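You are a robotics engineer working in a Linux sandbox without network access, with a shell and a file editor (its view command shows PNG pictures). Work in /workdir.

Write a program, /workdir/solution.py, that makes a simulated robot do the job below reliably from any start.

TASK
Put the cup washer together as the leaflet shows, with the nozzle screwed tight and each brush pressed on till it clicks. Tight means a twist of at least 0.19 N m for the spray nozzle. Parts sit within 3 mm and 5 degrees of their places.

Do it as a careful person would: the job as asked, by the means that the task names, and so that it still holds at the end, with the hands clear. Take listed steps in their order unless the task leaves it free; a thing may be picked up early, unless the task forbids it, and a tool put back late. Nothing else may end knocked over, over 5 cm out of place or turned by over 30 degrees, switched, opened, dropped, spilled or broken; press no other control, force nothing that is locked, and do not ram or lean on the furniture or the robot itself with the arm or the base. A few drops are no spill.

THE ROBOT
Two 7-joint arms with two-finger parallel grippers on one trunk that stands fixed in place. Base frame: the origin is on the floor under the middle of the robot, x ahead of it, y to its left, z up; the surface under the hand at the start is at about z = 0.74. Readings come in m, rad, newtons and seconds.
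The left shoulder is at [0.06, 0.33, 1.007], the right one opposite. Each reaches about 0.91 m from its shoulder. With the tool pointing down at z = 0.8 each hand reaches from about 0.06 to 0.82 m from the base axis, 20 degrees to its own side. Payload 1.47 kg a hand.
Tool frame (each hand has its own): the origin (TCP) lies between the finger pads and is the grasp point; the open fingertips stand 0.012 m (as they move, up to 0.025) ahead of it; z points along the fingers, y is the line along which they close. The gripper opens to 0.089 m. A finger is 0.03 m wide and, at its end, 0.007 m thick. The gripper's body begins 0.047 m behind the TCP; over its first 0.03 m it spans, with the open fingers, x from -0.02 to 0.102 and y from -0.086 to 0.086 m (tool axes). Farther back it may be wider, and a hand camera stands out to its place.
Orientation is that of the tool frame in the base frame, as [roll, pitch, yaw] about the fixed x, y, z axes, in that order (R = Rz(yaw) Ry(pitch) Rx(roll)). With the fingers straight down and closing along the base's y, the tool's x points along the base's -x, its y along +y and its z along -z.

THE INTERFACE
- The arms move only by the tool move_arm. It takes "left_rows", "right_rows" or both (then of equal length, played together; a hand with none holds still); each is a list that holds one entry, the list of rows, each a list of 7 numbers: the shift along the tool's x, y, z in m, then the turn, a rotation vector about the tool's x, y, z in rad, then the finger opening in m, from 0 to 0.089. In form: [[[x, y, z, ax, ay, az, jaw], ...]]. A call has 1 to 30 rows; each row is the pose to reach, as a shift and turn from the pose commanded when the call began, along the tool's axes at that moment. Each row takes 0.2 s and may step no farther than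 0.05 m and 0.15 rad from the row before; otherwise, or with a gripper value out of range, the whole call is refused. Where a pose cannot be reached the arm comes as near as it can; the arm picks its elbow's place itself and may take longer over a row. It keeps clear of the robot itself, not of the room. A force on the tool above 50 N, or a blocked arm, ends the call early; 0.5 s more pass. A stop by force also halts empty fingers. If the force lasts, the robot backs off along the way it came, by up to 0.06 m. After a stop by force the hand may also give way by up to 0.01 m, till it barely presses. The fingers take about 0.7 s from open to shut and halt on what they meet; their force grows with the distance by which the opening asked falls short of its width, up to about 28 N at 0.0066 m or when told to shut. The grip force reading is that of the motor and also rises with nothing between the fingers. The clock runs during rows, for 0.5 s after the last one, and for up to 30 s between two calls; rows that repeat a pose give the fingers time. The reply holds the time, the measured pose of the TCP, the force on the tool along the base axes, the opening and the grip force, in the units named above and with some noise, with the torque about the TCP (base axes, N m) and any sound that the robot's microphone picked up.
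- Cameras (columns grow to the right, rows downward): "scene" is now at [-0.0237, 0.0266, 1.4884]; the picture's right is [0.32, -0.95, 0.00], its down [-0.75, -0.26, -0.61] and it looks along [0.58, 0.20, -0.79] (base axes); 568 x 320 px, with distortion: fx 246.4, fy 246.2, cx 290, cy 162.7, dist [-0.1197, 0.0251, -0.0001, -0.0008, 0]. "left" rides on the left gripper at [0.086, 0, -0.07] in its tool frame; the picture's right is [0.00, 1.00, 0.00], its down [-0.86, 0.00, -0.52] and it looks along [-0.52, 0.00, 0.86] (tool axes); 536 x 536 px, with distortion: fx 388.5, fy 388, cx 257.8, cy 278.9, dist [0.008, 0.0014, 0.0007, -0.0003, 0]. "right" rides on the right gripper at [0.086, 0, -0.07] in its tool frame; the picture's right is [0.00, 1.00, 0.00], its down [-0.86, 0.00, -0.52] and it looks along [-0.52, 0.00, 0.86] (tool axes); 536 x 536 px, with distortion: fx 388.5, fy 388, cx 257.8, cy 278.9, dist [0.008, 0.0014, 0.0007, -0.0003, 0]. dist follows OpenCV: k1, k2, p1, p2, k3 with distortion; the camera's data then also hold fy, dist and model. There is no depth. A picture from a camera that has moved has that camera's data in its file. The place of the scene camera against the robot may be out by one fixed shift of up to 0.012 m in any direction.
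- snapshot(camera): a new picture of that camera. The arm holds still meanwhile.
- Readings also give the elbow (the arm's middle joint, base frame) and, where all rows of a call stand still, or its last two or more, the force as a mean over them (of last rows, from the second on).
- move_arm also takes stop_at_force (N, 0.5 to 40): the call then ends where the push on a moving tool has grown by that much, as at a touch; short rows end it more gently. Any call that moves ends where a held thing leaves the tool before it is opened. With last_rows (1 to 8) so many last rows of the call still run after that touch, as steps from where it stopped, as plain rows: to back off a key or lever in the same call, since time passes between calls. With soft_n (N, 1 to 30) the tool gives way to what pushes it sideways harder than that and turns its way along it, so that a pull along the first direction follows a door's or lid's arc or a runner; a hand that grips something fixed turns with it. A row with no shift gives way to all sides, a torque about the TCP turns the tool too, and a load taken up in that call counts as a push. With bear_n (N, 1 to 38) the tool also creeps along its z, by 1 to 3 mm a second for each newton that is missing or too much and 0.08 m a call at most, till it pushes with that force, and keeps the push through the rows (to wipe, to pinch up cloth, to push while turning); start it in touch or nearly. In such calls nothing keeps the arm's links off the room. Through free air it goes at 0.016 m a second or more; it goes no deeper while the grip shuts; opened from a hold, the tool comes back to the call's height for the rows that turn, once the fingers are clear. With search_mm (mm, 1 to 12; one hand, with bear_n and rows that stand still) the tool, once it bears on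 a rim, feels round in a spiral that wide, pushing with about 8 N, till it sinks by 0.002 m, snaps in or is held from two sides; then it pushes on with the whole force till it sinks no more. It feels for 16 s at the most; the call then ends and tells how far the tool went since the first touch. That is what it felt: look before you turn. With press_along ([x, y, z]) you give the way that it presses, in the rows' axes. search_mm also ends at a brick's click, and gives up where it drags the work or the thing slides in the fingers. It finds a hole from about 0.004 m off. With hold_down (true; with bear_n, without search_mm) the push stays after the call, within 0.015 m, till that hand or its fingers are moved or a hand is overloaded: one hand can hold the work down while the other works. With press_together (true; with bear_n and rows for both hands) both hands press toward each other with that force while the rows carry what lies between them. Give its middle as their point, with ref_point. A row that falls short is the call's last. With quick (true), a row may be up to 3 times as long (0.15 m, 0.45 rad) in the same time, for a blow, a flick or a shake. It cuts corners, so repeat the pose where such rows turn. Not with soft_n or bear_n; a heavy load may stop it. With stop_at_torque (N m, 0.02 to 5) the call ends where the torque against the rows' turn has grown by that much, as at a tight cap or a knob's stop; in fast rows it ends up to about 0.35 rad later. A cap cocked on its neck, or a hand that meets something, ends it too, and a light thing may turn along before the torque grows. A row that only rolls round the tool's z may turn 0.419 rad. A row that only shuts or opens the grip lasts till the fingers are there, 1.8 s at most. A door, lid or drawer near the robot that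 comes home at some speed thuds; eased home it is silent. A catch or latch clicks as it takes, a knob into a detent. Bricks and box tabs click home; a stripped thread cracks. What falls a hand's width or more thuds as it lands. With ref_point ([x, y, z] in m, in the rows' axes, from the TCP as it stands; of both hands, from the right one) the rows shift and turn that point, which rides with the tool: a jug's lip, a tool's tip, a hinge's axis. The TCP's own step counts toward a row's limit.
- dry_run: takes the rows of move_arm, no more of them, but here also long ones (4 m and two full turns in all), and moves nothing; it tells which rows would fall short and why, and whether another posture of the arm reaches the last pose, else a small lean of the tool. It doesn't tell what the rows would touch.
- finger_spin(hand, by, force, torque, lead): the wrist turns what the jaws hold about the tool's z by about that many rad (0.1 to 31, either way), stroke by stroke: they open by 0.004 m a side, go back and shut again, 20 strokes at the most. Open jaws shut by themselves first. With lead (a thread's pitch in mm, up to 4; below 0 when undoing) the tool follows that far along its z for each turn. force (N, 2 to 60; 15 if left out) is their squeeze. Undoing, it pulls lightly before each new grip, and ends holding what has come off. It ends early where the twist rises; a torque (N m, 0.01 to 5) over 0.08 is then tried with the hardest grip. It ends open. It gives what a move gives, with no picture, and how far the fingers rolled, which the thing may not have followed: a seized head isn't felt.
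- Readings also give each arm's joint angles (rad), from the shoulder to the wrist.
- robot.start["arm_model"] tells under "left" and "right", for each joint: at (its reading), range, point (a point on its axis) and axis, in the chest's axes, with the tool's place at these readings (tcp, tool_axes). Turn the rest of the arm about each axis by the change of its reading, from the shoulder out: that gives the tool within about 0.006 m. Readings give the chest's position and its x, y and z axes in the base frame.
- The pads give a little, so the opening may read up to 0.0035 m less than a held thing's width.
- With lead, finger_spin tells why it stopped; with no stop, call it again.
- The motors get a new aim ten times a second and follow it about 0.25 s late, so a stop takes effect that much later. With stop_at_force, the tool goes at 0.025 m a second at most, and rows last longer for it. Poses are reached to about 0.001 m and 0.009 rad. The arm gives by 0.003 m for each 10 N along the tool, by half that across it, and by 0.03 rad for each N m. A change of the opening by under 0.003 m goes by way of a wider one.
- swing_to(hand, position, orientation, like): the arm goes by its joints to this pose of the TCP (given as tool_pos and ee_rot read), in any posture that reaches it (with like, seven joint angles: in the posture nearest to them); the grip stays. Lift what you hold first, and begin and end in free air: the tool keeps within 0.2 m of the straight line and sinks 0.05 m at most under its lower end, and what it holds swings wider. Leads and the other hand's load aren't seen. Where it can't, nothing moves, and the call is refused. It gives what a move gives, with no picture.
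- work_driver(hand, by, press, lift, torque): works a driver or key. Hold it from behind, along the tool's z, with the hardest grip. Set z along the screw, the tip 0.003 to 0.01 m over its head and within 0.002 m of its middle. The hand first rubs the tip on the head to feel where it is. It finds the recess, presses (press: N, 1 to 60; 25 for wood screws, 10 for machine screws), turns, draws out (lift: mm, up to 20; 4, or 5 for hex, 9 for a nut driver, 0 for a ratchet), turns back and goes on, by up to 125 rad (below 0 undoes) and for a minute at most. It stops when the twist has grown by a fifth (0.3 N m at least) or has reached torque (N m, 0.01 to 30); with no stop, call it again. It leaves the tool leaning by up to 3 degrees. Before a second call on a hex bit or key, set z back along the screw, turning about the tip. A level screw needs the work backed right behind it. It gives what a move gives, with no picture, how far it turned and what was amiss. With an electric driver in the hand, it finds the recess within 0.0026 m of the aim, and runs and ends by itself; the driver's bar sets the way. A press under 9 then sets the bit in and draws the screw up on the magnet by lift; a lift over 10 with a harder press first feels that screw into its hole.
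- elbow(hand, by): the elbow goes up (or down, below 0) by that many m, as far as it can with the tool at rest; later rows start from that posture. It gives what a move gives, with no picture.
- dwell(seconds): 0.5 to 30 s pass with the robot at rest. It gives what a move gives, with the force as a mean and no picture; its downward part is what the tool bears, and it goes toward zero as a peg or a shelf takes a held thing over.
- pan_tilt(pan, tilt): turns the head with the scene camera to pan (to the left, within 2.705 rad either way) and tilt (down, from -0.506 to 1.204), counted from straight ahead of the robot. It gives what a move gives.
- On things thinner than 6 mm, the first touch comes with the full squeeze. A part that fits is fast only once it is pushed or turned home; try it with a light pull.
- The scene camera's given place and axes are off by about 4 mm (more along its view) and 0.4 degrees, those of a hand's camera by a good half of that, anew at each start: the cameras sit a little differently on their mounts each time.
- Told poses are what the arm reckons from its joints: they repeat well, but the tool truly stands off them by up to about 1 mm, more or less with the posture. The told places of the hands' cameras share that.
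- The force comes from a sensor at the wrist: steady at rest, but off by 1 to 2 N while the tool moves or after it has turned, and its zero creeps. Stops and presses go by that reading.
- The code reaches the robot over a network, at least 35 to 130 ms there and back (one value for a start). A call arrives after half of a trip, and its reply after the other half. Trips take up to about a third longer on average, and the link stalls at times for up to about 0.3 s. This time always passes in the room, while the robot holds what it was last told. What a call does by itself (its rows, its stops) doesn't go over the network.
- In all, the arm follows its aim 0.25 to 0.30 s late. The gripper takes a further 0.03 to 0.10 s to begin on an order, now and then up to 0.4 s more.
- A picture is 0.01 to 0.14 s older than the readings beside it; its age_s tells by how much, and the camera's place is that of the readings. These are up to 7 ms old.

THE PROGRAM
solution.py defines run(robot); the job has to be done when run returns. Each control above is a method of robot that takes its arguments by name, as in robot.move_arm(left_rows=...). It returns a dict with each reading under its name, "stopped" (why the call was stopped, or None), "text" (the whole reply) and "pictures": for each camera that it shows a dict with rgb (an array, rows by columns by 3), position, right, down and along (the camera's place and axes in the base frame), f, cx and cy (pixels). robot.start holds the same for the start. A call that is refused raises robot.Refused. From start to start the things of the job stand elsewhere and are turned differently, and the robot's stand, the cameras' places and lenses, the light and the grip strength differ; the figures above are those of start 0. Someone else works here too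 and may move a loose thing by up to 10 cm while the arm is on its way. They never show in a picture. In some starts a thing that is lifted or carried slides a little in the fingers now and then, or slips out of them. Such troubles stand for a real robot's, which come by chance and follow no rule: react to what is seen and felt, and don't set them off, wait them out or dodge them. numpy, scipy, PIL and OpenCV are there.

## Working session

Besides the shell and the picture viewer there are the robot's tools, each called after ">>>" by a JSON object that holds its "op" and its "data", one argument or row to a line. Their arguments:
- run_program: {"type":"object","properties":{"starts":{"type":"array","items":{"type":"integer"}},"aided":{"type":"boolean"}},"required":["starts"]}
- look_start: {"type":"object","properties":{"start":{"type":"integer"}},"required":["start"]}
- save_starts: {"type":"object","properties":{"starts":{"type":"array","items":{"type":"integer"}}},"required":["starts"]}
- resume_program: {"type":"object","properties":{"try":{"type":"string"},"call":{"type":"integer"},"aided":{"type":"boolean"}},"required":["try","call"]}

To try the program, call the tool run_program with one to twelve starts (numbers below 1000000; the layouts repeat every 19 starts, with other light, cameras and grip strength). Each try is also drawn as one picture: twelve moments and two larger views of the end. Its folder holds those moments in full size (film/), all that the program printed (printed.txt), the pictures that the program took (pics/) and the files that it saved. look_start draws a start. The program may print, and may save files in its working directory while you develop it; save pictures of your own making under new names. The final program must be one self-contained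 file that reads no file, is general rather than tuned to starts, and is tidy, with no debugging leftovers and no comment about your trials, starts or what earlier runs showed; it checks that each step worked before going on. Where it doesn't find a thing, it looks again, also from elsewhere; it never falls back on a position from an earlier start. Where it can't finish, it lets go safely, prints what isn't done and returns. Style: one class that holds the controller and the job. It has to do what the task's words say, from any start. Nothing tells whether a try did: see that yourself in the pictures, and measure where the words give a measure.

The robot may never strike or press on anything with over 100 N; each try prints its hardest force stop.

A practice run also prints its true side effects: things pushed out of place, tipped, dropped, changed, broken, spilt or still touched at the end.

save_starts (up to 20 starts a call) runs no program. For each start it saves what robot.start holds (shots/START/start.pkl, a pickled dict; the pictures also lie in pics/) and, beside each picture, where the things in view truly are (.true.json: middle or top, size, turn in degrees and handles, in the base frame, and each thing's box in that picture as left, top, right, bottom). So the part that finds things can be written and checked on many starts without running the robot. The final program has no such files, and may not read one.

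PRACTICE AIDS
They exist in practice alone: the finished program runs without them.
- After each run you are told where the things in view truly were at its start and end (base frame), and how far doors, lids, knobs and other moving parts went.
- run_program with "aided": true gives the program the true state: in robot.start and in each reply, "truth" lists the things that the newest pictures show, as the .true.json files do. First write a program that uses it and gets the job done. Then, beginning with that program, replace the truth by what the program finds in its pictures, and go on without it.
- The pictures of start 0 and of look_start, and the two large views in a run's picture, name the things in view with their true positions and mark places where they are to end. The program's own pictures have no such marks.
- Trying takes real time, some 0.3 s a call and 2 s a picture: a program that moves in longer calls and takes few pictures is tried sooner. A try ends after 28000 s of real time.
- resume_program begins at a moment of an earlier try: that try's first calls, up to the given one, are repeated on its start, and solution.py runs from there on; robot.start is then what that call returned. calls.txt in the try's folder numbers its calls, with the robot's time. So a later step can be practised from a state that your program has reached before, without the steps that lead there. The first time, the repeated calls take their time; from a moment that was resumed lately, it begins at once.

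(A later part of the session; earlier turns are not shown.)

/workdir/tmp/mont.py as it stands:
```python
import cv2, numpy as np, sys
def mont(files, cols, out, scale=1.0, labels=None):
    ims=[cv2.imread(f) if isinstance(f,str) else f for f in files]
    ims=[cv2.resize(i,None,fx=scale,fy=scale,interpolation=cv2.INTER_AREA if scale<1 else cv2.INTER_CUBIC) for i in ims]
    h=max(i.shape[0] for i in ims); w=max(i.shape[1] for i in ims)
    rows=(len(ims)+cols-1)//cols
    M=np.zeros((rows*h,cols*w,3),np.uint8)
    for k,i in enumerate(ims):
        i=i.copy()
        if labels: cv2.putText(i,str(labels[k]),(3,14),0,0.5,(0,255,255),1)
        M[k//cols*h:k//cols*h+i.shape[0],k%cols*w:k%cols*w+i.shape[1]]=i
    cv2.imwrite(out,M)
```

>>> {"op": "run_program", "data": {
  "starts": [0,2,4,5,6,7,8,9,10,11,12,13],
  "aided": true
}}

```text
start 0: the program ran to its end; ended at 298 s after 154 calls; force stops 0; side effects: none; picture: runs/010_start0/film.png
truly, at the start (base frame, m): round strainer middle [0.466, 0.49, 0.748], turned -27.0 degrees; rinser star middle [0.43, 0.28, 0.748], turned -62.0 degrees; spray nozzle middle [0.404, 0.024, 0.751], turned -69.0 degrees; short brush middle [0.385, 0.128, 0.818], turned 81.0 degrees; tall brush middle [0.559, 0.101, 0.836], turned 81.0 degrees; short brush middle [0.472, 0.115, 0.818], turned 81.0 degrees; brush rest middle [0.472, 0.115, 0.755], turned -99.0 degrees; red line plug middle [0.6, -0.133, 0.748], turned -18.0 degrees; blue line plug middle [0.654, -0.133, 0.748], turned -18.0 degrees; yellow line plug middle [0.708, -0.133, 0.748], turned -18.0 degrees
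truly, at the end (base frame, m): round strainer middle [0.575, 0.403, 0.768], turned -28.0 degrees; rinser star middle [0.575, 0.403, 0.784], turned -30.0 degrees; spray nozzle middle [0.575, 0.403, 0.803], turned 77.0 degrees; short brush middle [0.575, 0.199, 0.819], turned 13.0 degrees; tall brush middle [0.575, 0.257, 0.836], turned 81.0 degrees; short brush middle [0.575, 0.315, 0.819], turned -171.0 degrees; brush rest middle [0.472, 0.115, 0.755], turned -99.0 degrees; cup washer leaflet middle [0.814, 0.305, 0.873], turned -107.0 degrees
  MOVED near [0.43   0.28   0.7498] {'name': 'rinser star', 'centre': [0.407, 0.328, 0.748], 'size': [0.086, 0.078, 0.016], 'yaw': -62.0, 'tilt': 0, 'foot_top_z': [0.74, 0.756]}
  MOVED [0.407  0.328  0.7498] {'name': 'rinser star', 'centre': [0.39, 0.365, 0.748], 'size': [0.086, 0.078, 0.016], 'yaw': -61.0, 'tilt': 0, 'foot_top_z': [0.74, 0.756]}
END True elbow 1.2412 0.4039 J7 2.669

start 2: the program ran to its end; ended at 294 s after 152 calls; force stops 0; side effects: none; picture: runs/010_start2/film.png
truly, at the start (base frame, m): round strainer middle [0.401, 0.47, 0.748], turned 135.0 degrees; rinser star middle [0.385, 0.245, 0.748], turned 115.0 degrees; spray nozzle middle [0.526, -0.019, 0.751], turned 153.0 degrees; short brush middle [0.436, 0.124, 0.818], turned 78.0 degrees; tall brush middle [0.608, 0.086, 0.836], turned 78.0 degrees; short brush middle [0.522, 0.105, 0.818], turned 78.0 degrees; brush rest middle [0.522, 0.105, 0.755], turned -102.0 degrees; red line plug middle [0.6, -0.133, 0.748], turned -18.0 degrees
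truly, at the end (base frame, m): round strainer middle [0.575, 0.404, 0.768], turned 132.0 degrees; rinser star middle [0.575, 0.404, 0.784], turned 91.0 degrees; spray nozzle middle [0.575, 0.403, 0.803], turned -137.0 degrees; short brush middle [0.575, 0.199, 0.819], turned 7.0 degrees; tall brush middle [0.575, 0.257, 0.836], turned 78.0 degrees; short brush middle [0.575, 0.315, 0.819], turned -171.0 degrees; brush rest middle [0.522, 0.105, 0.755], turned -102.0 degrees
  MOVED near [0.385  0.245  0.7498] {'name': 'rinser star', 'centre': [0.398, 0.31, 0.748], 'size': [0.086, 0.078, 0.016], 'yaw': 115.0, 'tilt': 0, 'foot_top_z': [0.74, 0.756]}
  MOVED [0.398  0.31   0.7498] {'name': 'rinser star', 'centre': [0.4, 0.322, 0.748], 'size': [0.086, 0.078, 0.016], 'yaw': 113.0, 'tilt': 0, 'foot_top_z': [0.74, 0.756]}
END True elbow 1.2109 0.4049 J7 2.662

start 4: the program ran to its end; ended at 192 s after 138 calls; force stops 0; side effects: none; picture: runs/010_start4/film.png
truly, at the start (base frame, m): round strainer middle [0.519, 0.304, 0.748], turned -73.0 degrees; rinser star middle [0.494, 0.147, 0.748], turned 5.0 degrees; spray nozzle middle [0.578, 0.116, 0.751], turned 20.0 degrees; short brush middle [0.477, -0.063, 0.818], turned 101.0 degrees; tall brush middle [0.649, -0.029, 0.836], turned 101.0 degrees; short brush middle [0.563, -0.046, 0.818], turned 101.0 degrees; brush rest middle [0.563, -0.046, 0.755], turned -79.0 degrees
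truly, at the end (base frame, m): round strainer middle [0.675, 0.303, 0.768], turned -70.0 degrees; rinser star middle [0.675, 0.303, 0.784], turned 30.0 degrees; spray nozzle middle [0.675, 0.303, 0.808], turned 174.0 degrees; short brush middle [0.675, 0.099, 0.819], turned 34.0 degrees; tall brush middle [0.675, 0.157, 0.836], turned 101.0 degrees; short brush middle [0.675, 0.215, 0.819], turned -152.0 degrees; cup washer leaflet middle [0.86, 0.211, 0.873], turned -94.0 degrees; brush rest middle [0.563, -0.046, 0.755], turned -79.0 degrees
END True elbow 1.1801 0.3769 J7 2.428

start 5: the program ran to its end; ended at 219 s after 155 calls; force stops 0; side effects: none; picture: runs/010_start5/film.png
truly, at the start (base frame, m): round strainer middle [0.348, 0.4, 0.748], turned 38.0 degrees; rinser star middle [0.401, 0.263, 0.748], turned -6.0 degrees; spray nozzle middle [0.65, -0.12, 0.751], turned -45.0 degrees; short brush middle [0.471, 0.004, 0.818], turned 94.0 degrees; tall brush middle [0.646, 0.015, 0.836], turned 94.0 degrees; short brush middle [0.559, 0.009, 0.818], turned 94.0 degrees; brush rest middle [0.559, 0.009, 0.755], turned -86.0 degrees; red line plug middle [0.6, -0.233, 0.748], turned -18.0 degrees; cup washer leaflet middle [0.814, 0.191, 0.873], turned -94.0 degrees
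truly, at the end (base frame, m): round strainer middle [0.575, 0.303, 0.768], turned 24.0 degrees; rinser star middle [0.575, 0.303, 0.784], turned -30.0 degrees; spray nozzle middle [0.575, 0.303, 0.808], turned 42.0 degrees; short brush middle [0.575, 0.099, 0.819], turned 22.0 degrees; tall brush middle [0.575, 0.157, 0.836], turned 94.0 degrees; short brush middle [0.575, 0.215, 0.819], turned -153.0 degrees; brush rest middle [0.558, 0.009, 0.755], turned -86.0 degrees; cup washer leaflet middle [0.814, 0.191, 0.873], turned -94.0 degrees
  MOVED near [0.348  0.4    0.7445] {'name': 'round strainer', 'centre': [0.418, 0.371, 0.748], 'size': [0.091, 0.091, 0.016], 'yaw': 30.0, 'tilt': 0, 'foot_top_z': [0.74, 0.756]}
  MOVED [0.418  0.371  0.7445] {'name': 'round strainer', 'centre': [0.437, 0.362, 0.748], 'size': [0.091, 0.091, 0.016], 'yaw': 30.0, 'tilt': 0, 'foot_top_z': [0.74, 0.756]}
END True elbow 1.081 0.3749 J7 3.082

start 6: the program ran to its end; ended at 82 s after 55 calls; force stops 0; side effects: none; picture: runs/010_start6/film.png
truly, at the start (base frame, m): round strainer middle [0.423, 0.481, 0.748], turned 73.0 degrees; rinser star middle [0.519, 0.255, 0.748], turned -5.0 degrees; spray nozzle middle [0.419, 0.253, 0.751], turned 69.0 degrees; short brush middle [0.429, 0.074, 0.818], turned 95.0 degrees; tall brush middle [0.604, 0.088, 0.836], turned 95.0 degrees; short brush middle [0.516, 0.081, 0.818], turned 95.0 degrees; brush rest middle [0.516, 0.081, 0.755], turned -85.0 degrees; red line plug middle [0.65, -0.133, 0.748], turned -18.0 degrees; blue line plug middle [0.704, -0.133, 0.748], turned -18.0 degrees; yellow line plug middle [0.758, -0.133, 0.748], turned -18.0 degrees; white line plug middle [0.812, -0.133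, 0.748], turned -18.0 degrees
truly, at the end (base frame, m): round strainer middle [0.625, 0.403, 0.768], turned 71.0 degrees; rinser star middle [0.52, 0.255, 0.748], turned -18.0 degrees; spray nozzle middle [0.419, 0.253, 0.751], turned 69.0 degrees; short brush middle [0.429, 0.074, 0.818], turned 95.0 degrees; tall brush middle [0.604, 0.088, 0.836], turned 95.0 degrees; short brush middle [0.516, 0.081, 0.818], turned 95.0 degrees; brush rest middle [0.516, 0.081, 0.755], turned -85.0 degrees; cup washer leaflet middle [0.847, 0.329, 0.873], turned -79.0 degrees
  LOST
END False elbow 1.2139 0.382 J7 2.218 [('round strainer', [0.625, 0.403, 0.768], 71.0, 0), ('rinser star', [0.52, 0.255, 0.748], -18.0, 0), ('spray nozzle', [0.419, 0.253, 0.751], 69.0, 0), ('short br

start 7: the program ran to its end; ended at 199 s after 139 calls; force stops 0; side effects: none; picture: runs/010_start7/film.png
truly, at the start (base frame, m): round strainer middle [0.459, 0.38, 0.748], turned 106.0 degrees; rinser star middle [0.501, 0.201, 0.748], turned 3.0 degrees; spray nozzle middle [0.408, 0.23, 0.751], turned 123.0 degrees; short brush middle [0.531, -0.01, 0.818], turned 110.0 degrees; tall brush middle [0.697, 0.049, 0.836], turned 110.0 degrees; short brush middle [0.614, 0.02, 0.818], turned 110.0 degrees; brush rest middle [0.614, 0.02, 0.755], turned -70.0 degrees; red line plug middle [0.65, -0.183, 0.748], turned -18.0 degrees
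truly, at the end (base frame, m): round strainer middle [0.625, 0.353, 0.768], turned 109.0 degrees; rinser star middle [0.624, 0.353, 0.784], turned -30.0 degrees; spray nozzle middle [0.625, 0.353, 0.808], turned -139.0 degrees; short brush middle [0.625, 0.149, 0.819], turned 35.0 degrees; tall brush middle [0.625, 0.207, 0.836], turned 109.0 degrees; short brush middle [0.625, 0.265, 0.819], turned -142.0 degrees; brush rest middle [0.614, 0.02, 0.755], turned -70.0 degrees
END True elbow 1.189 0.4209 J7 2.857

start 8: the program ran to its end; ended at 113 s after 77 calls; force stops 0; side effects: none; picture: runs/010_start8/film.png
truly, at the start (base frame, m): round strainer middle [0.455, 0.487, 0.748], turned 27.0 degrees; rinser star middle [0.457, 0.296, 0.748], turned -96.0 degrees; spray nozzle middle [0.579, -0.057, 0.751], turned 40.0 degrees; short brush middle [0.483, 0.125, 0.818], turned 78.0 degrees; tall brush middle [0.655, 0.088, 0.836], turned 78.0 degrees; short brush middle [0.569, 0.106, 0.818], turned 78.0 degrees; brush rest middle [0.569, 0.106, 0.755], turned -102.0 degrees; red line plug middle [0.65, -0.133, 0.748], turned -18.0 degrees
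truly, at the end (base frame, m): round strainer middle [0.625, 0.403, 0.768], turned 25.0 degrees; rinser star middle [0.625, 0.403, 0.784], turned -90.0 degrees; spray nozzle middle [0.581, -0.06, 0.751], turned 76.0 degrees; short brush middle [0.483, 0.125, 0.818], turned 78.0 degrees; tall brush middle [0.655, 0.088, 0.836], turned 78.0 degrees; short brush middle [0.569, 0.106, 0.818], turned 78.0 degrees; brush rest middle [0.569, 0.106, 0.755], turned -102.0 degrees; cup washer leaflet middle [0.848, 0.35, 0.873], turned -87.0 degrees
  LOST
END False elbow 1.161 0.3931 J7 2.267 [('round strainer', [0.625, 0.403, 0.768], 25.0, 0), ('rinser star', [0.625, 0.403, 0.784], -90.0, 0), ('spray nozzle', [0.581, -0.06, 0.751], 76.0, 0), ('short b

start 9: the program ran to its end; ended at 235 s after 143 calls; force stops 0; side effects: none; picture: runs/010_start9/film.png
truly, at the start (base frame, m): round strainer middle [0.423, 0.431, 0.748], turned 143.0 degrees; rinser star middle [0.433, 0.288, 0.748], turned -82.0 degrees; spray nozzle middle [0.351, 0.112, 0.751], turned 167.0 degrees; short brush middle [0.428, 0.028, 0.818], turned 65.0 degrees; tall brush middle [0.588, -0.046, 0.836], turned 65.0 degrees; short brush middle [0.508, -0.009, 0.818], turned 65.0 degrees; brush rest middle [0.508, -0.009, 0.755], turned -115.0 degrees; red line plug middle [0.6, -0.183, 0.748], turned -18.0 degrees; blue line plug middle [0.654, -0.183, 0.748], turned -18.0 degrees; yellow line plug middle [0.708, -0.183, 0.748], turned -18.0 degrees
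truly, at the end (base frame, m): round strainer middle [0.575, 0.353, 0.768], turned 147.0 degrees; rinser star middle [0.575, 0.353, 0.784], turned -91.0 degrees; spray nozzle middle [0.575, 0.353, 0.805], turned 57.0 degrees; short brush middle [0.575, 0.149, 0.819], turned -6.0 degrees; tall brush middle [0.575, 0.207, 0.836], turned 65.0 degrees; short brush middle [0.575, 0.265, 0.819], turned 172.0 degrees; cup washer leaflet middle [0.773, 0.28, 0.873], turned -94.0 degrees; brush rest middle [0.508, -0.009, 0.755], turned -115.0 degrees
END True elbow 1.195 0.4248 J7 3.087

start 10: the program ran to its end; ended at 204 s after 144 calls; force stops 0; side effects: none; picture: runs/010_start10/film.png
truly, at the start (base frame, m): round strainer middle [0.474, 0.403, 0.748], turned -56.0 degrees; rinser star middle [0.443, 0.203, 0.748], turned -36.0 degrees; spray nozzle middle [0.689, 0.011, 0.751], turned 34.0 degrees; short brush middle [0.41, 0.011, 0.818], turned 90.0 degrees; tall brush middle [0.586, 0.011, 0.836], turned 90.0 degrees; short brush middle [0.498, 0.011, 0.818], turned 90.0 degrees; brush rest middle [0.498, 0.011, 0.755], turned -90.0 degrees; red line plug middle [0.65, -0.233, 0.748], turned -18.0 degrees; blue line plug middle [0.704, -0.233, 0.748], turned -18.0 degrees
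truly, at the end (base frame, m): round strainer middle [0.625, 0.303, 0.768], turned -56.0 degrees; rinser star middle [0.624, 0.303, 0.784], turned -30.0 degrees; spray nozzle middle [0.625, 0.303, 0.808], turned -54.0 degrees; short brush middle [0.625, 0.099, 0.819], turned 22.0 degrees; tall brush middle [0.625, 0.157, 0.836], turned 90.0 degrees; short brush middle [0.625, 0.215, 0.819], turned -164.0 degrees; brush rest middle [0.498, 0.011, 0.755], turned -90.0 degrees
END True elbow 1.081 0.3741 J7 2.456

start 11: the program ran to its end; ended at 311 s after 153 calls; force stops 0; side effects: none; picture: runs/010_start11/film.png
truly, at the start (base frame, m): round strainer middle [0.515, 0.404, 0.748], turned -22.0 degrees; rinser star middle [0.485, 0.267, 0.748], turned 67.0 degrees; spray nozzle middle [0.657, 0.065, 0.751], turned 24.0 degrees; short brush middle [0.568, -0.032, 0.818], turned 95.0 degrees; tall brush middle [0.743, -0.016, 0.836], turned 95.0 degrees; short brush middle [0.655, -0.024, 0.818], turned 95.0 degrees; brush rest middle [0.655, -0.024, 0.755], turned -85.0 degrees
truly, at the end (base frame, m): round strainer middle [0.675, 0.353, 0.768], turned -21.0 degrees; rinser star middle [0.675, 0.352, 0.784], turned 90.0 degrees; spray nozzle middle [0.675, 0.353, 0.803], turned 13.0 degrees; short brush middle [0.675, 0.149, 0.819], turned 17.0 degrees; tall brush middle [0.675, 0.207, 0.836], turned 91.0 degrees; short brush middle [0.675, 0.265, 0.819], turned -151.0 degrees; cup washer leaflet middle [0.902, 0.28, 0.873], turned -92.0 degrees; brush rest middle [0.655, -0.024, 0.755], turned -85.0 degrees
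  MOVED near [0.485  0.267  0.7498] {'name': 'rinser star', 'centre': [0.492, 0.339, 0.748], 'size': [0.086, 0.078, 0.016], 'yaw': 67.0, 'tilt': 0, 'foot_top_z': [0.74, 0.756]}
  MOVED [0.492  0.339  0.7498] {'name': 'rinser star', 'centre': [0.494, 0.364, 0.748], 'size': [0.086, 0.078, 0.016], 'yaw': 67.0, 'tilt': 0, 'foot_top_z': [0.74, 0.756]}
END True elbow 1.147 0.4189 J7 2.522

start 12: the program ran to its end; ended at 57 s after 36 calls; force stops 0; side effects: none; picture: runs/010_start12/film.png
truly, at the start (base frame, m): round strainer middle [0.387, 0.377, 0.748], turned 65.0 degrees; rinser star middle [0.455, 0.213, 0.748], turned -25.0 degrees; spray nozzle middle [0.367, 0.173, 0.751], turned -92.0 degrees; short brush middle [0.426, 0.076, 0.818], turned 76.0 degrees; tall brush middle [0.597, 0.034, 0.836], turned 76.0 degrees; short brush middle [0.511, 0.055, 0.818], turned 76.0 degrees; brush rest middle [0.511, 0.055, 0.755], turned -104.0 degrees; red line plug middle [0.6, -0.183, 0.748], turned -18.0 degrees; blue line plug middle [0.654, -0.183, 0.748], turned -18.0 degrees; yellow line plug middle [0.708, -0.183, 0.748], turned -18.0 degrees; cup washer leaflet middle [0.79, 0.282, 0.873], turned -99.0 degrees
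truly, at the end (base frame, m): round strainer middle [0.388, 0.377, 0.748], turned 60.0 degrees; rinser star middle [0.455, 0.213, 0.748], turned -25.0 degrees; spray nozzle middle [0.367, 0.173, 0.751], turned -92.0 degrees; short brush middle [0.426, 0.076, 0.818], turned 76.0 degrees; tall brush middle [0.597, 0.034, 0.836], turned 76.0 degrees; short brush middle [0.511, 0.055, 0.818], turned 76.0 degrees; brush rest middle [0.511, 0.055, 0.755], turned -104.0 degrees; cup washer leaflet middle [0.79, 0.282, 0.873], turned -99.0 degrees
  LOST
END False elbow 1.261 0.38 J7 2.363 [('round strainer', [0.388, 0.377, 0.748], 60.0, 0), ('rinser star', [0.455, 0.213, 0.748], -25.0, 0), ('spray nozzle', [0.367, 0.173, 0.751], -92.0, 0), ('short br

start 13: the program ran to its end; ended at 107 s after 75 calls; force stops 0; side effects: none; picture: runs/010_start13/film.png
truly, at the start (base frame, m): round strainer middle [0.456, 0.526, 0.748], turned 45.0 degrees; rinser star middle [0.467, 0.299, 0.748], turned -57.0 degrees; spray nozzle middle [0.543, 0.203, 0.751], turned -99.0 degrees; short brush middle [0.41, 0.078, 0.818], turned 79.0 degrees; tall brush middle [0.583, 0.045, 0.836], turned 79.0 degrees; short brush middle [0.497, 0.061, 0.818], turned 79.0 degrees; brush rest middle [0.497, 0.061, 0.755], turned -101.0 degrees; red line plug middle [0.65, -0.133, 0.748], turned -18.0 degrees
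truly, at the end (base frame, m): round strainer middle [0.625, 0.403, 0.768], turned 49.0 degrees; rinser star middle [0.625, 0.404, 0.784], turned -31.0 degrees; spray nozzle middle [0.544, 0.203, 0.751], turned -101.0 degrees; short brush middle [0.41, 0.078, 0.818], turned 79.0 degrees; tall brush middle [0.583, 0.045, 0.836], turned 79.0 degrees; short brush middle [0.497, 0.061, 0.818], turned 79.0 degrees; brush rest middle [0.497, 0.061, 0.755], turned -101.0 degrees; cup washer leaflet middle [0.87, 0.263, 0.873], turned -103.0 degrees
  LOST
END False elbow 1.2261 0.366 J7 2.239 [('round strainer', [0.625, 0.403, 0.768], 49.0, 0), ('rinser star', [0.625, 0.404, 0.784], -31.0, 0), ('spray nozzle', [0.544, 0.203, 0.751], -101.0, 0), ('short
```

```bash
cd /workdir; for i in 6 8 12 13; do echo == $i; tail -8 runs/010_start$i/log.txt | head -7| cut -c1-170; done; for i in 4 7 9 0; do echo == $i; sed -n '/^spray/,/^tall/p' runs/010_start$i/log.txt | grep -v '^        ' | tail -n +5 | cut -c1-200; done
```

```text
== 6
rinser star
  plan [-89.   0.] 0.046
   grip 73.5 tcp [0.519  0.2551 0.7752] w 0.0248 g 28.0 rel [ 0.0001 -0.      0.0272] ([0.519, 0.255, 0.748], -5.0, 0)
   lift 75.4 tcp [0.5189 0.2555 0.8501] w 0.0 g 21.5 rel [ 0.0005 -0.0012  0.1021] ([0.52, 0.255, 0.748], -18.0, 0)
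   ! 76.4 ['stopped in row 1 (left hand): the held thing left the tool; the commanded pose is now the measured one']
   over 76.4 tcp [0.5196 0.2568 0.8497] w 0.0 g 21.6 rel [ 0.0019 -0.0004  0.1017] ([0.52, 0.255, 0.748], -18.0, 0)
  LOST
== 8
   grip 98.1 tcp [ 0.5789 -0.0567  0.7664] w 0.0249 g 19.9 rel [-0.0003  0.0001  0.0154] ([0.579, -0.057, 0.751], 40.0, 0)
   lift 99.9 tcp [ 0.5789 -0.0565  0.842 ] w 0.0249 g 19.5 rel [-0.0005  0.0001  0.016 ] ([0.579, -0.057, 0.826], 40.0, 0)
   ! 102.1 ['heard: thud', 'stopped in row 3 (left hand): the held thing left the tool; the commanded pose is now the measured one']
   ! 103.0 ['stopped in row 1 (left hand): the held thing left the tool; the commanded pose is now the measured one']
   resync [ 0.0015 -0.0012  0.001 ]
   over 107.1 tcp [0.626  0.4018 0.841 ] w 0.0 g 16.3 rel [-0.4587 -0.0707  0.0892] ([0.581, -0.06, 0.751], 76.0, 0)
  LOST
== 12
round strainer
  plan [-92.   0.] 0.114
   grip 47.4 tcp [0.3872 0.3769 0.7691] w 0.0249 g 27.6 rel [-0.0001  0.0002  0.0211] ([0.387, 0.377, 0.748], 65.0, 0)
   ! 49.5 ['stopped in row 5 (left hand): the held thing left the tool; the commanded pose is now the measured one']
   lift 49.5 tcp [0.3873 0.3771 0.8447] w 0.0 g 19.8 rel [ 0.0001 -0.0008  0.0967] ([0.388, 0.377, 0.748], 60.0, 0)
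   over 51.5 tcp [0.5749 0.353  0.8428] w 0.0 g 20.2 rel [-0.0232  0.1868  0.0951] ([0.388, 0.377, 0.748], 60.0, 0)
  LOST
== 13
  plan [85.  0.] 0.081
   grip 97.0 tcp [0.5456 0.2023 0.7861] w 0.0 g 21.8 rel [-0.0001  0.001   0.0351] ([0.547, 0.202, 0.751], -101.0, 0)
   ! 98.3 ['stopped in row 3 (left hand): the held thing left the tool; the commanded pose is now the measured one']
   lift 98.3 tcp [0.5433 0.2021 0.7985] w 0.0 g 22.1 rel [0.0009 0.0005 0.0475] ([0.544, 0.203, 0.751], -101.0, 0)
   resync [-0.0014  0.0009 -0.0017]
   over 101.6 tcp [0.6255 0.4042 0.8403] w 0.0 g 22.5 rel [-0.2015 -0.0802  0.0898] ([0.544, 0.203, 0.751], -101.0, 0)
  LOST
== 4
   ! 88.6 ['hardest press of base, trunk or arm so far: 56 N']
   ! 90.0 ['hardest press of base, trunk or arm so far: 56 N']
   ! 92.1 ['hardest press of base, trunk or arm so far: 56 N']
   ! 93.1 ['hardest press of base, trunk or arm so far: 56 N']
   grip 93.1 tcp [0.5778 0.1164 0.7662] w 0.0245 g 24.3 rel [-0.0004  0.0002  0.0152] ([0.578, 0.116, 0.751], 20.0, 0)
   ! 94.8 ['hardest press of base, trunk or arm so far: 56 N']
   lift 94.8 tcp [0.5773 0.1158 0.8423] w 0.0245 g 24.4 rel [-0.0007  0.0007  0.0153] ([0.578, 0.115, 0.827], 20.0, 0)
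   ! 97.1 ['hardest press of base, trunk or arm so far: 56 N']
   over 97.1 tcp [0.674  0.3034 0.8393] w 0.0245 g 24.0 rel [-0.0004 -0.      0.0153] ([0.674, 0.303, 0.824], 22.0, 0)
   ! 98.2 ['hardest press of base, trunk or arm so far: 56 N']
   ! 100.4 ['hardest press of base, trunk or arm so far: 56 N']
   down 100.4 tcp [0.675  0.3034 0.8244] w 0.0239 g 23.9 rel [-0.0004 -0.      0.0154] ([0.675, 0.303, 0.809], 22.0, 0)
   ! 108.0 ['the left forearm leant on something, up to 50 N', 'hardest press of base, trunk or arm so far: 56 N', 'stopped: the arm was blocked (forearm on something outside); the commanded pose is n
   spin 108.0 tcp [0.6743 0.3013 0.8238] w 0.0239 g 23.6 rel [-0.0015  0.      0.0158] ([0.675, 0.303, 0.808], 174.0, 0)
   ! 109.5 ['the left forearm leant on something, up to 42 N', 'hardest press of base, trunk or arm so far: 56 N']
   ! 110.5 ['the left forearm leant on something, up to 22 N', 'hardest press of base, trunk or arm so far: 56 N', 'stopped in row 2 (left hand): the arm was blocked; the commanded pose is now the mea
   done 110.5 tcp [0.6735 0.3008 0.8328] w 0.0403 g 0.1 rel [-0.0022 -0.0005  0.0248] ([0.675, 0.303, 0.808], 174.0, 0)
tall brush
== 7
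   over 100.6 tcp [0.624  0.3529 0.8398] w 0.0245 g 28.0 rel [ 0.     -0.      0.0158] ([0.624, 0.353, 0.824], 120.0, 0)
   down 103.7 tcp [0.6246 0.3533 0.8247] w 0.0245 g 28.3 rel [-0.0004  0.0004  0.0157] ([0.625, 0.353, 0.809], 120.0, 0)
   ! 112.9 ['the left forearm leant on something, up to 75 N', 'hardest press of base, trunk or arm so far: 74 N', 'stopped: the arm was blocked (forearm on something outside); the commanded pose is n
   spin 112.9 tcp [0.6244 0.3533 0.8239] w 0.0239 g 28.1 rel [-0.0005 -0.0006  0.0159] ([0.625, 0.353, 0.808], -139.0, 0)
   ! 113.9 ['hardest press of base, trunk or arm so far: 74 N']
   ! 115.3 ['hardest press of base, trunk or arm so far: 74 N']
   done 115.3 tcp [0.6248 0.3526 0.9138] w 0.0403 g 0.0 rel [0.0007 0.001  0.1058] ([0.625, 0.353, 0.808], -139.0, 0)
tall brush
== 9
   over 101.0 tcp [0.574  0.3533 0.8395] w 0.024 g 28.0 rel [-0.0003 -0.      0.0155] ([0.574, 0.353, 0.824], 164.0, 0)
   down 104.1 tcp [0.575  0.3533 0.8243] w 0.024 g 27.7 rel [-0.0003 -0.      0.0153] ([0.575, 0.353, 0.809], 164.0, 0)
   ! 134.7 ['fingers rolled: 10.001', 'strokes: 4']
   spin 134.7 tcp [0.5751 0.3518 0.8217] w 0.0371 g 0.0 rel [-0.0009  0.0007  0.0147] ([0.575, 0.353, 0.807], -50.0, 0)
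   ! 150.5 ['the left forearm leant on something, up to 50 N', 'hardest press of base, trunk or arm so far: 49 N', 'stopped: the arm was blocked (forearm on something outside); the commanded pose is n
   spin 150.5 tcp [0.5747 0.3519 0.8209] w 0.024 g 28.2 rel [0.0001 0.0009 0.0149] ([0.575, 0.353, 0.806], 59.0, 0)
   ! 152.0 ['the left forearm leant on something, up to 62 N', 'hardest press of base, trunk or arm so far: 61 N', 'stopped in row 1 (left hand): the arm was blocked (forearm on something outside); th
   ! 152.8 ['the left forearm leant on something, up to 37 N', 'hardest press of base, trunk or arm so far: 61 N', 'stopped in row 2 (left hand): the arm was blocked (forearm on something outside); th
   done 152.8 tcp [0.5743 0.3488 0.8231] w 0.0403 g 0.1 rel [0.0006 0.0039 0.0182] ([0.575, 0.353, 0.805], 58.0, 0)
tall brush
== 0
   over 109.2 tcp [0.5743 0.4032 0.8399] w 0.0241 g 28.1 rel [-0.0002 -0.0004  0.0149] ([0.574, 0.403, 0.825], 93.0, 0)
   down 112.2 tcp [0.575  0.4032 0.8245] w 0.0241 g 28.2 rel [-0.0002 -0.      0.0155] ([0.575, 0.403, 0.809], 92.0, 0)
   ! 143.0 ['fingers rolled: 10.001', 'strokes: 4']
   spin 143.0 tcp [0.5751 0.4034 0.822 ] w 0.0372 g 0.0 rel [ 0.0003 -0.0001  0.015 ] ([0.575, 0.403, 0.807], -122.0, 0)
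   ! 181.3 ['fingers rolled: 10.001', 'strokes: 4']
   spin 181.3 tcp [0.5756 0.4033 0.821 ] w 0.0364 g 0.0 rel [ 0.0007 -0.0002  0.017 ] ([0.575, 0.403, 0.804], 24.0, 0)
   ! 216.8 ['fingers rolled: 5.393', 'strokes: 4', 'stopped: the twist at the wrist rose to the torque asked for']
   spin 216.8 tcp [0.5755 0.4029 0.82  ] w 0.0372 g 0.2 rel [-0.0005  0.0003  0.017 ] ([0.575, 0.403, 0.803], 77.0, 0)
   done 219.5 tcp [0.5749 0.4031 0.9104] w 0.0404 g 0.1 rel [-1.300e-03  1.000e-04  1.074e-01] ([0.575, 0.403, 0.803], 77.0, 0)
tall brush
```

```bash
cd /workdir; grep -h -m3 -B2 "leant\|hardest" runs/010_start4/log.txt | cut -c1-230; echo; grep -c "leant" runs/010_start*/log.txt; sed -n '/^spray/,$p' runs/010_start13/log.txt | head -6 | cut -c1-200; ls runs/010_start7/film runs/010_start4/film; python3 - <<'E'
import sys,glob; sys.path.insert(0,'tmp')
from mont import *
f=sorted(glob.glob('runs/010_start7/film/*'))[:12]
g=sorted(glob.glob('runs/010_start4/film/*'))[:12]
mont(f[4:7]+g[4:7],3,'tmp/a.png',0.8)
E
```

```text
post [0.6745 0.303 ] [('round strainer', [0.519, 0.304, 0.748]), ('rinser star', [0.494, 0.147, 0.748]), ('spray nozzle', [0.578, 0.116, 0.751]), ('short brush', [0.477, -0.063, 0.818]), ('tall brush', [0.649, -0.029, 0.836]), ('s
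   ! 19.7 ['the left forearm leant on something, up to 56 N', 'hardest press of base, trunk or arm so far: 56 N', 'stopped in row 18 (left hand): the arm was blocked (forearm on something outside); the commanded pose is now the me
   ! 21.5 ['the left forearm leant on something, up to 56 N', 'hardest press of base, trunk or arm so far: 56 N', 'stopped in row 3 (left hand): the arm was blocked; the commanded pose is now the measured one']
   ! 25.0 ['hardest press of base, trunk or arm so far: 56 N']

runs/010_start0/log.txt:0
runs/010_start10/log.txt:7
runs/010_start11/log.txt:1
runs/010_start12/log.txt:0
runs/010_start13/log.txt:0
runs/010_start2/log.txt:0
runs/010_start4/log.txt:5
runs/010_start5/log.txt:7
runs/010_start6/log.txt:0
runs/010_start7/log.txt:1
runs/010_start8/log.txt:0
runs/010_start9/log.txt:4
spray nozzle
  plan [85.  0.] 0.081
   grip 97.0 tcp [0.5456 0.2023 0.7861] w 0.0 g 21.8 rel [-0.0001  0.001   0.0351] ([0.547, 0.202, 0.751], -101.0, 0)
   ! 98.3 ['stopped in row 3 (left hand): the held thing left the tool; the commanded pose is now the measured one']
   lift 98.3 tcp [0.5433 0.2021 0.7985] w 0.0 g 22.1 rel [0.0009 0.0005 0.0475] ([0.544, 0.203, 0.751], -101.0, 0)
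   resync [-0.0014  0.0009 -0.0017]
runs/010_start4/film:
00_0s.png
01_15s.png
02_37s.png
03_50s.png
04_63s.png
05_78s.png
06_98s.png
07_115s.png
08_130s.png
09_145s.png
10_176s.png
11_192s.png

runs/010_start7/film:
00_0s.png
01_12s.png
02_32s.png
03_44s.png
04_64s.png
05_79s.png
06_98s.png
07_113s.png
08_136s.png
09_151s.png
10_181s.png
11_199s.png
```

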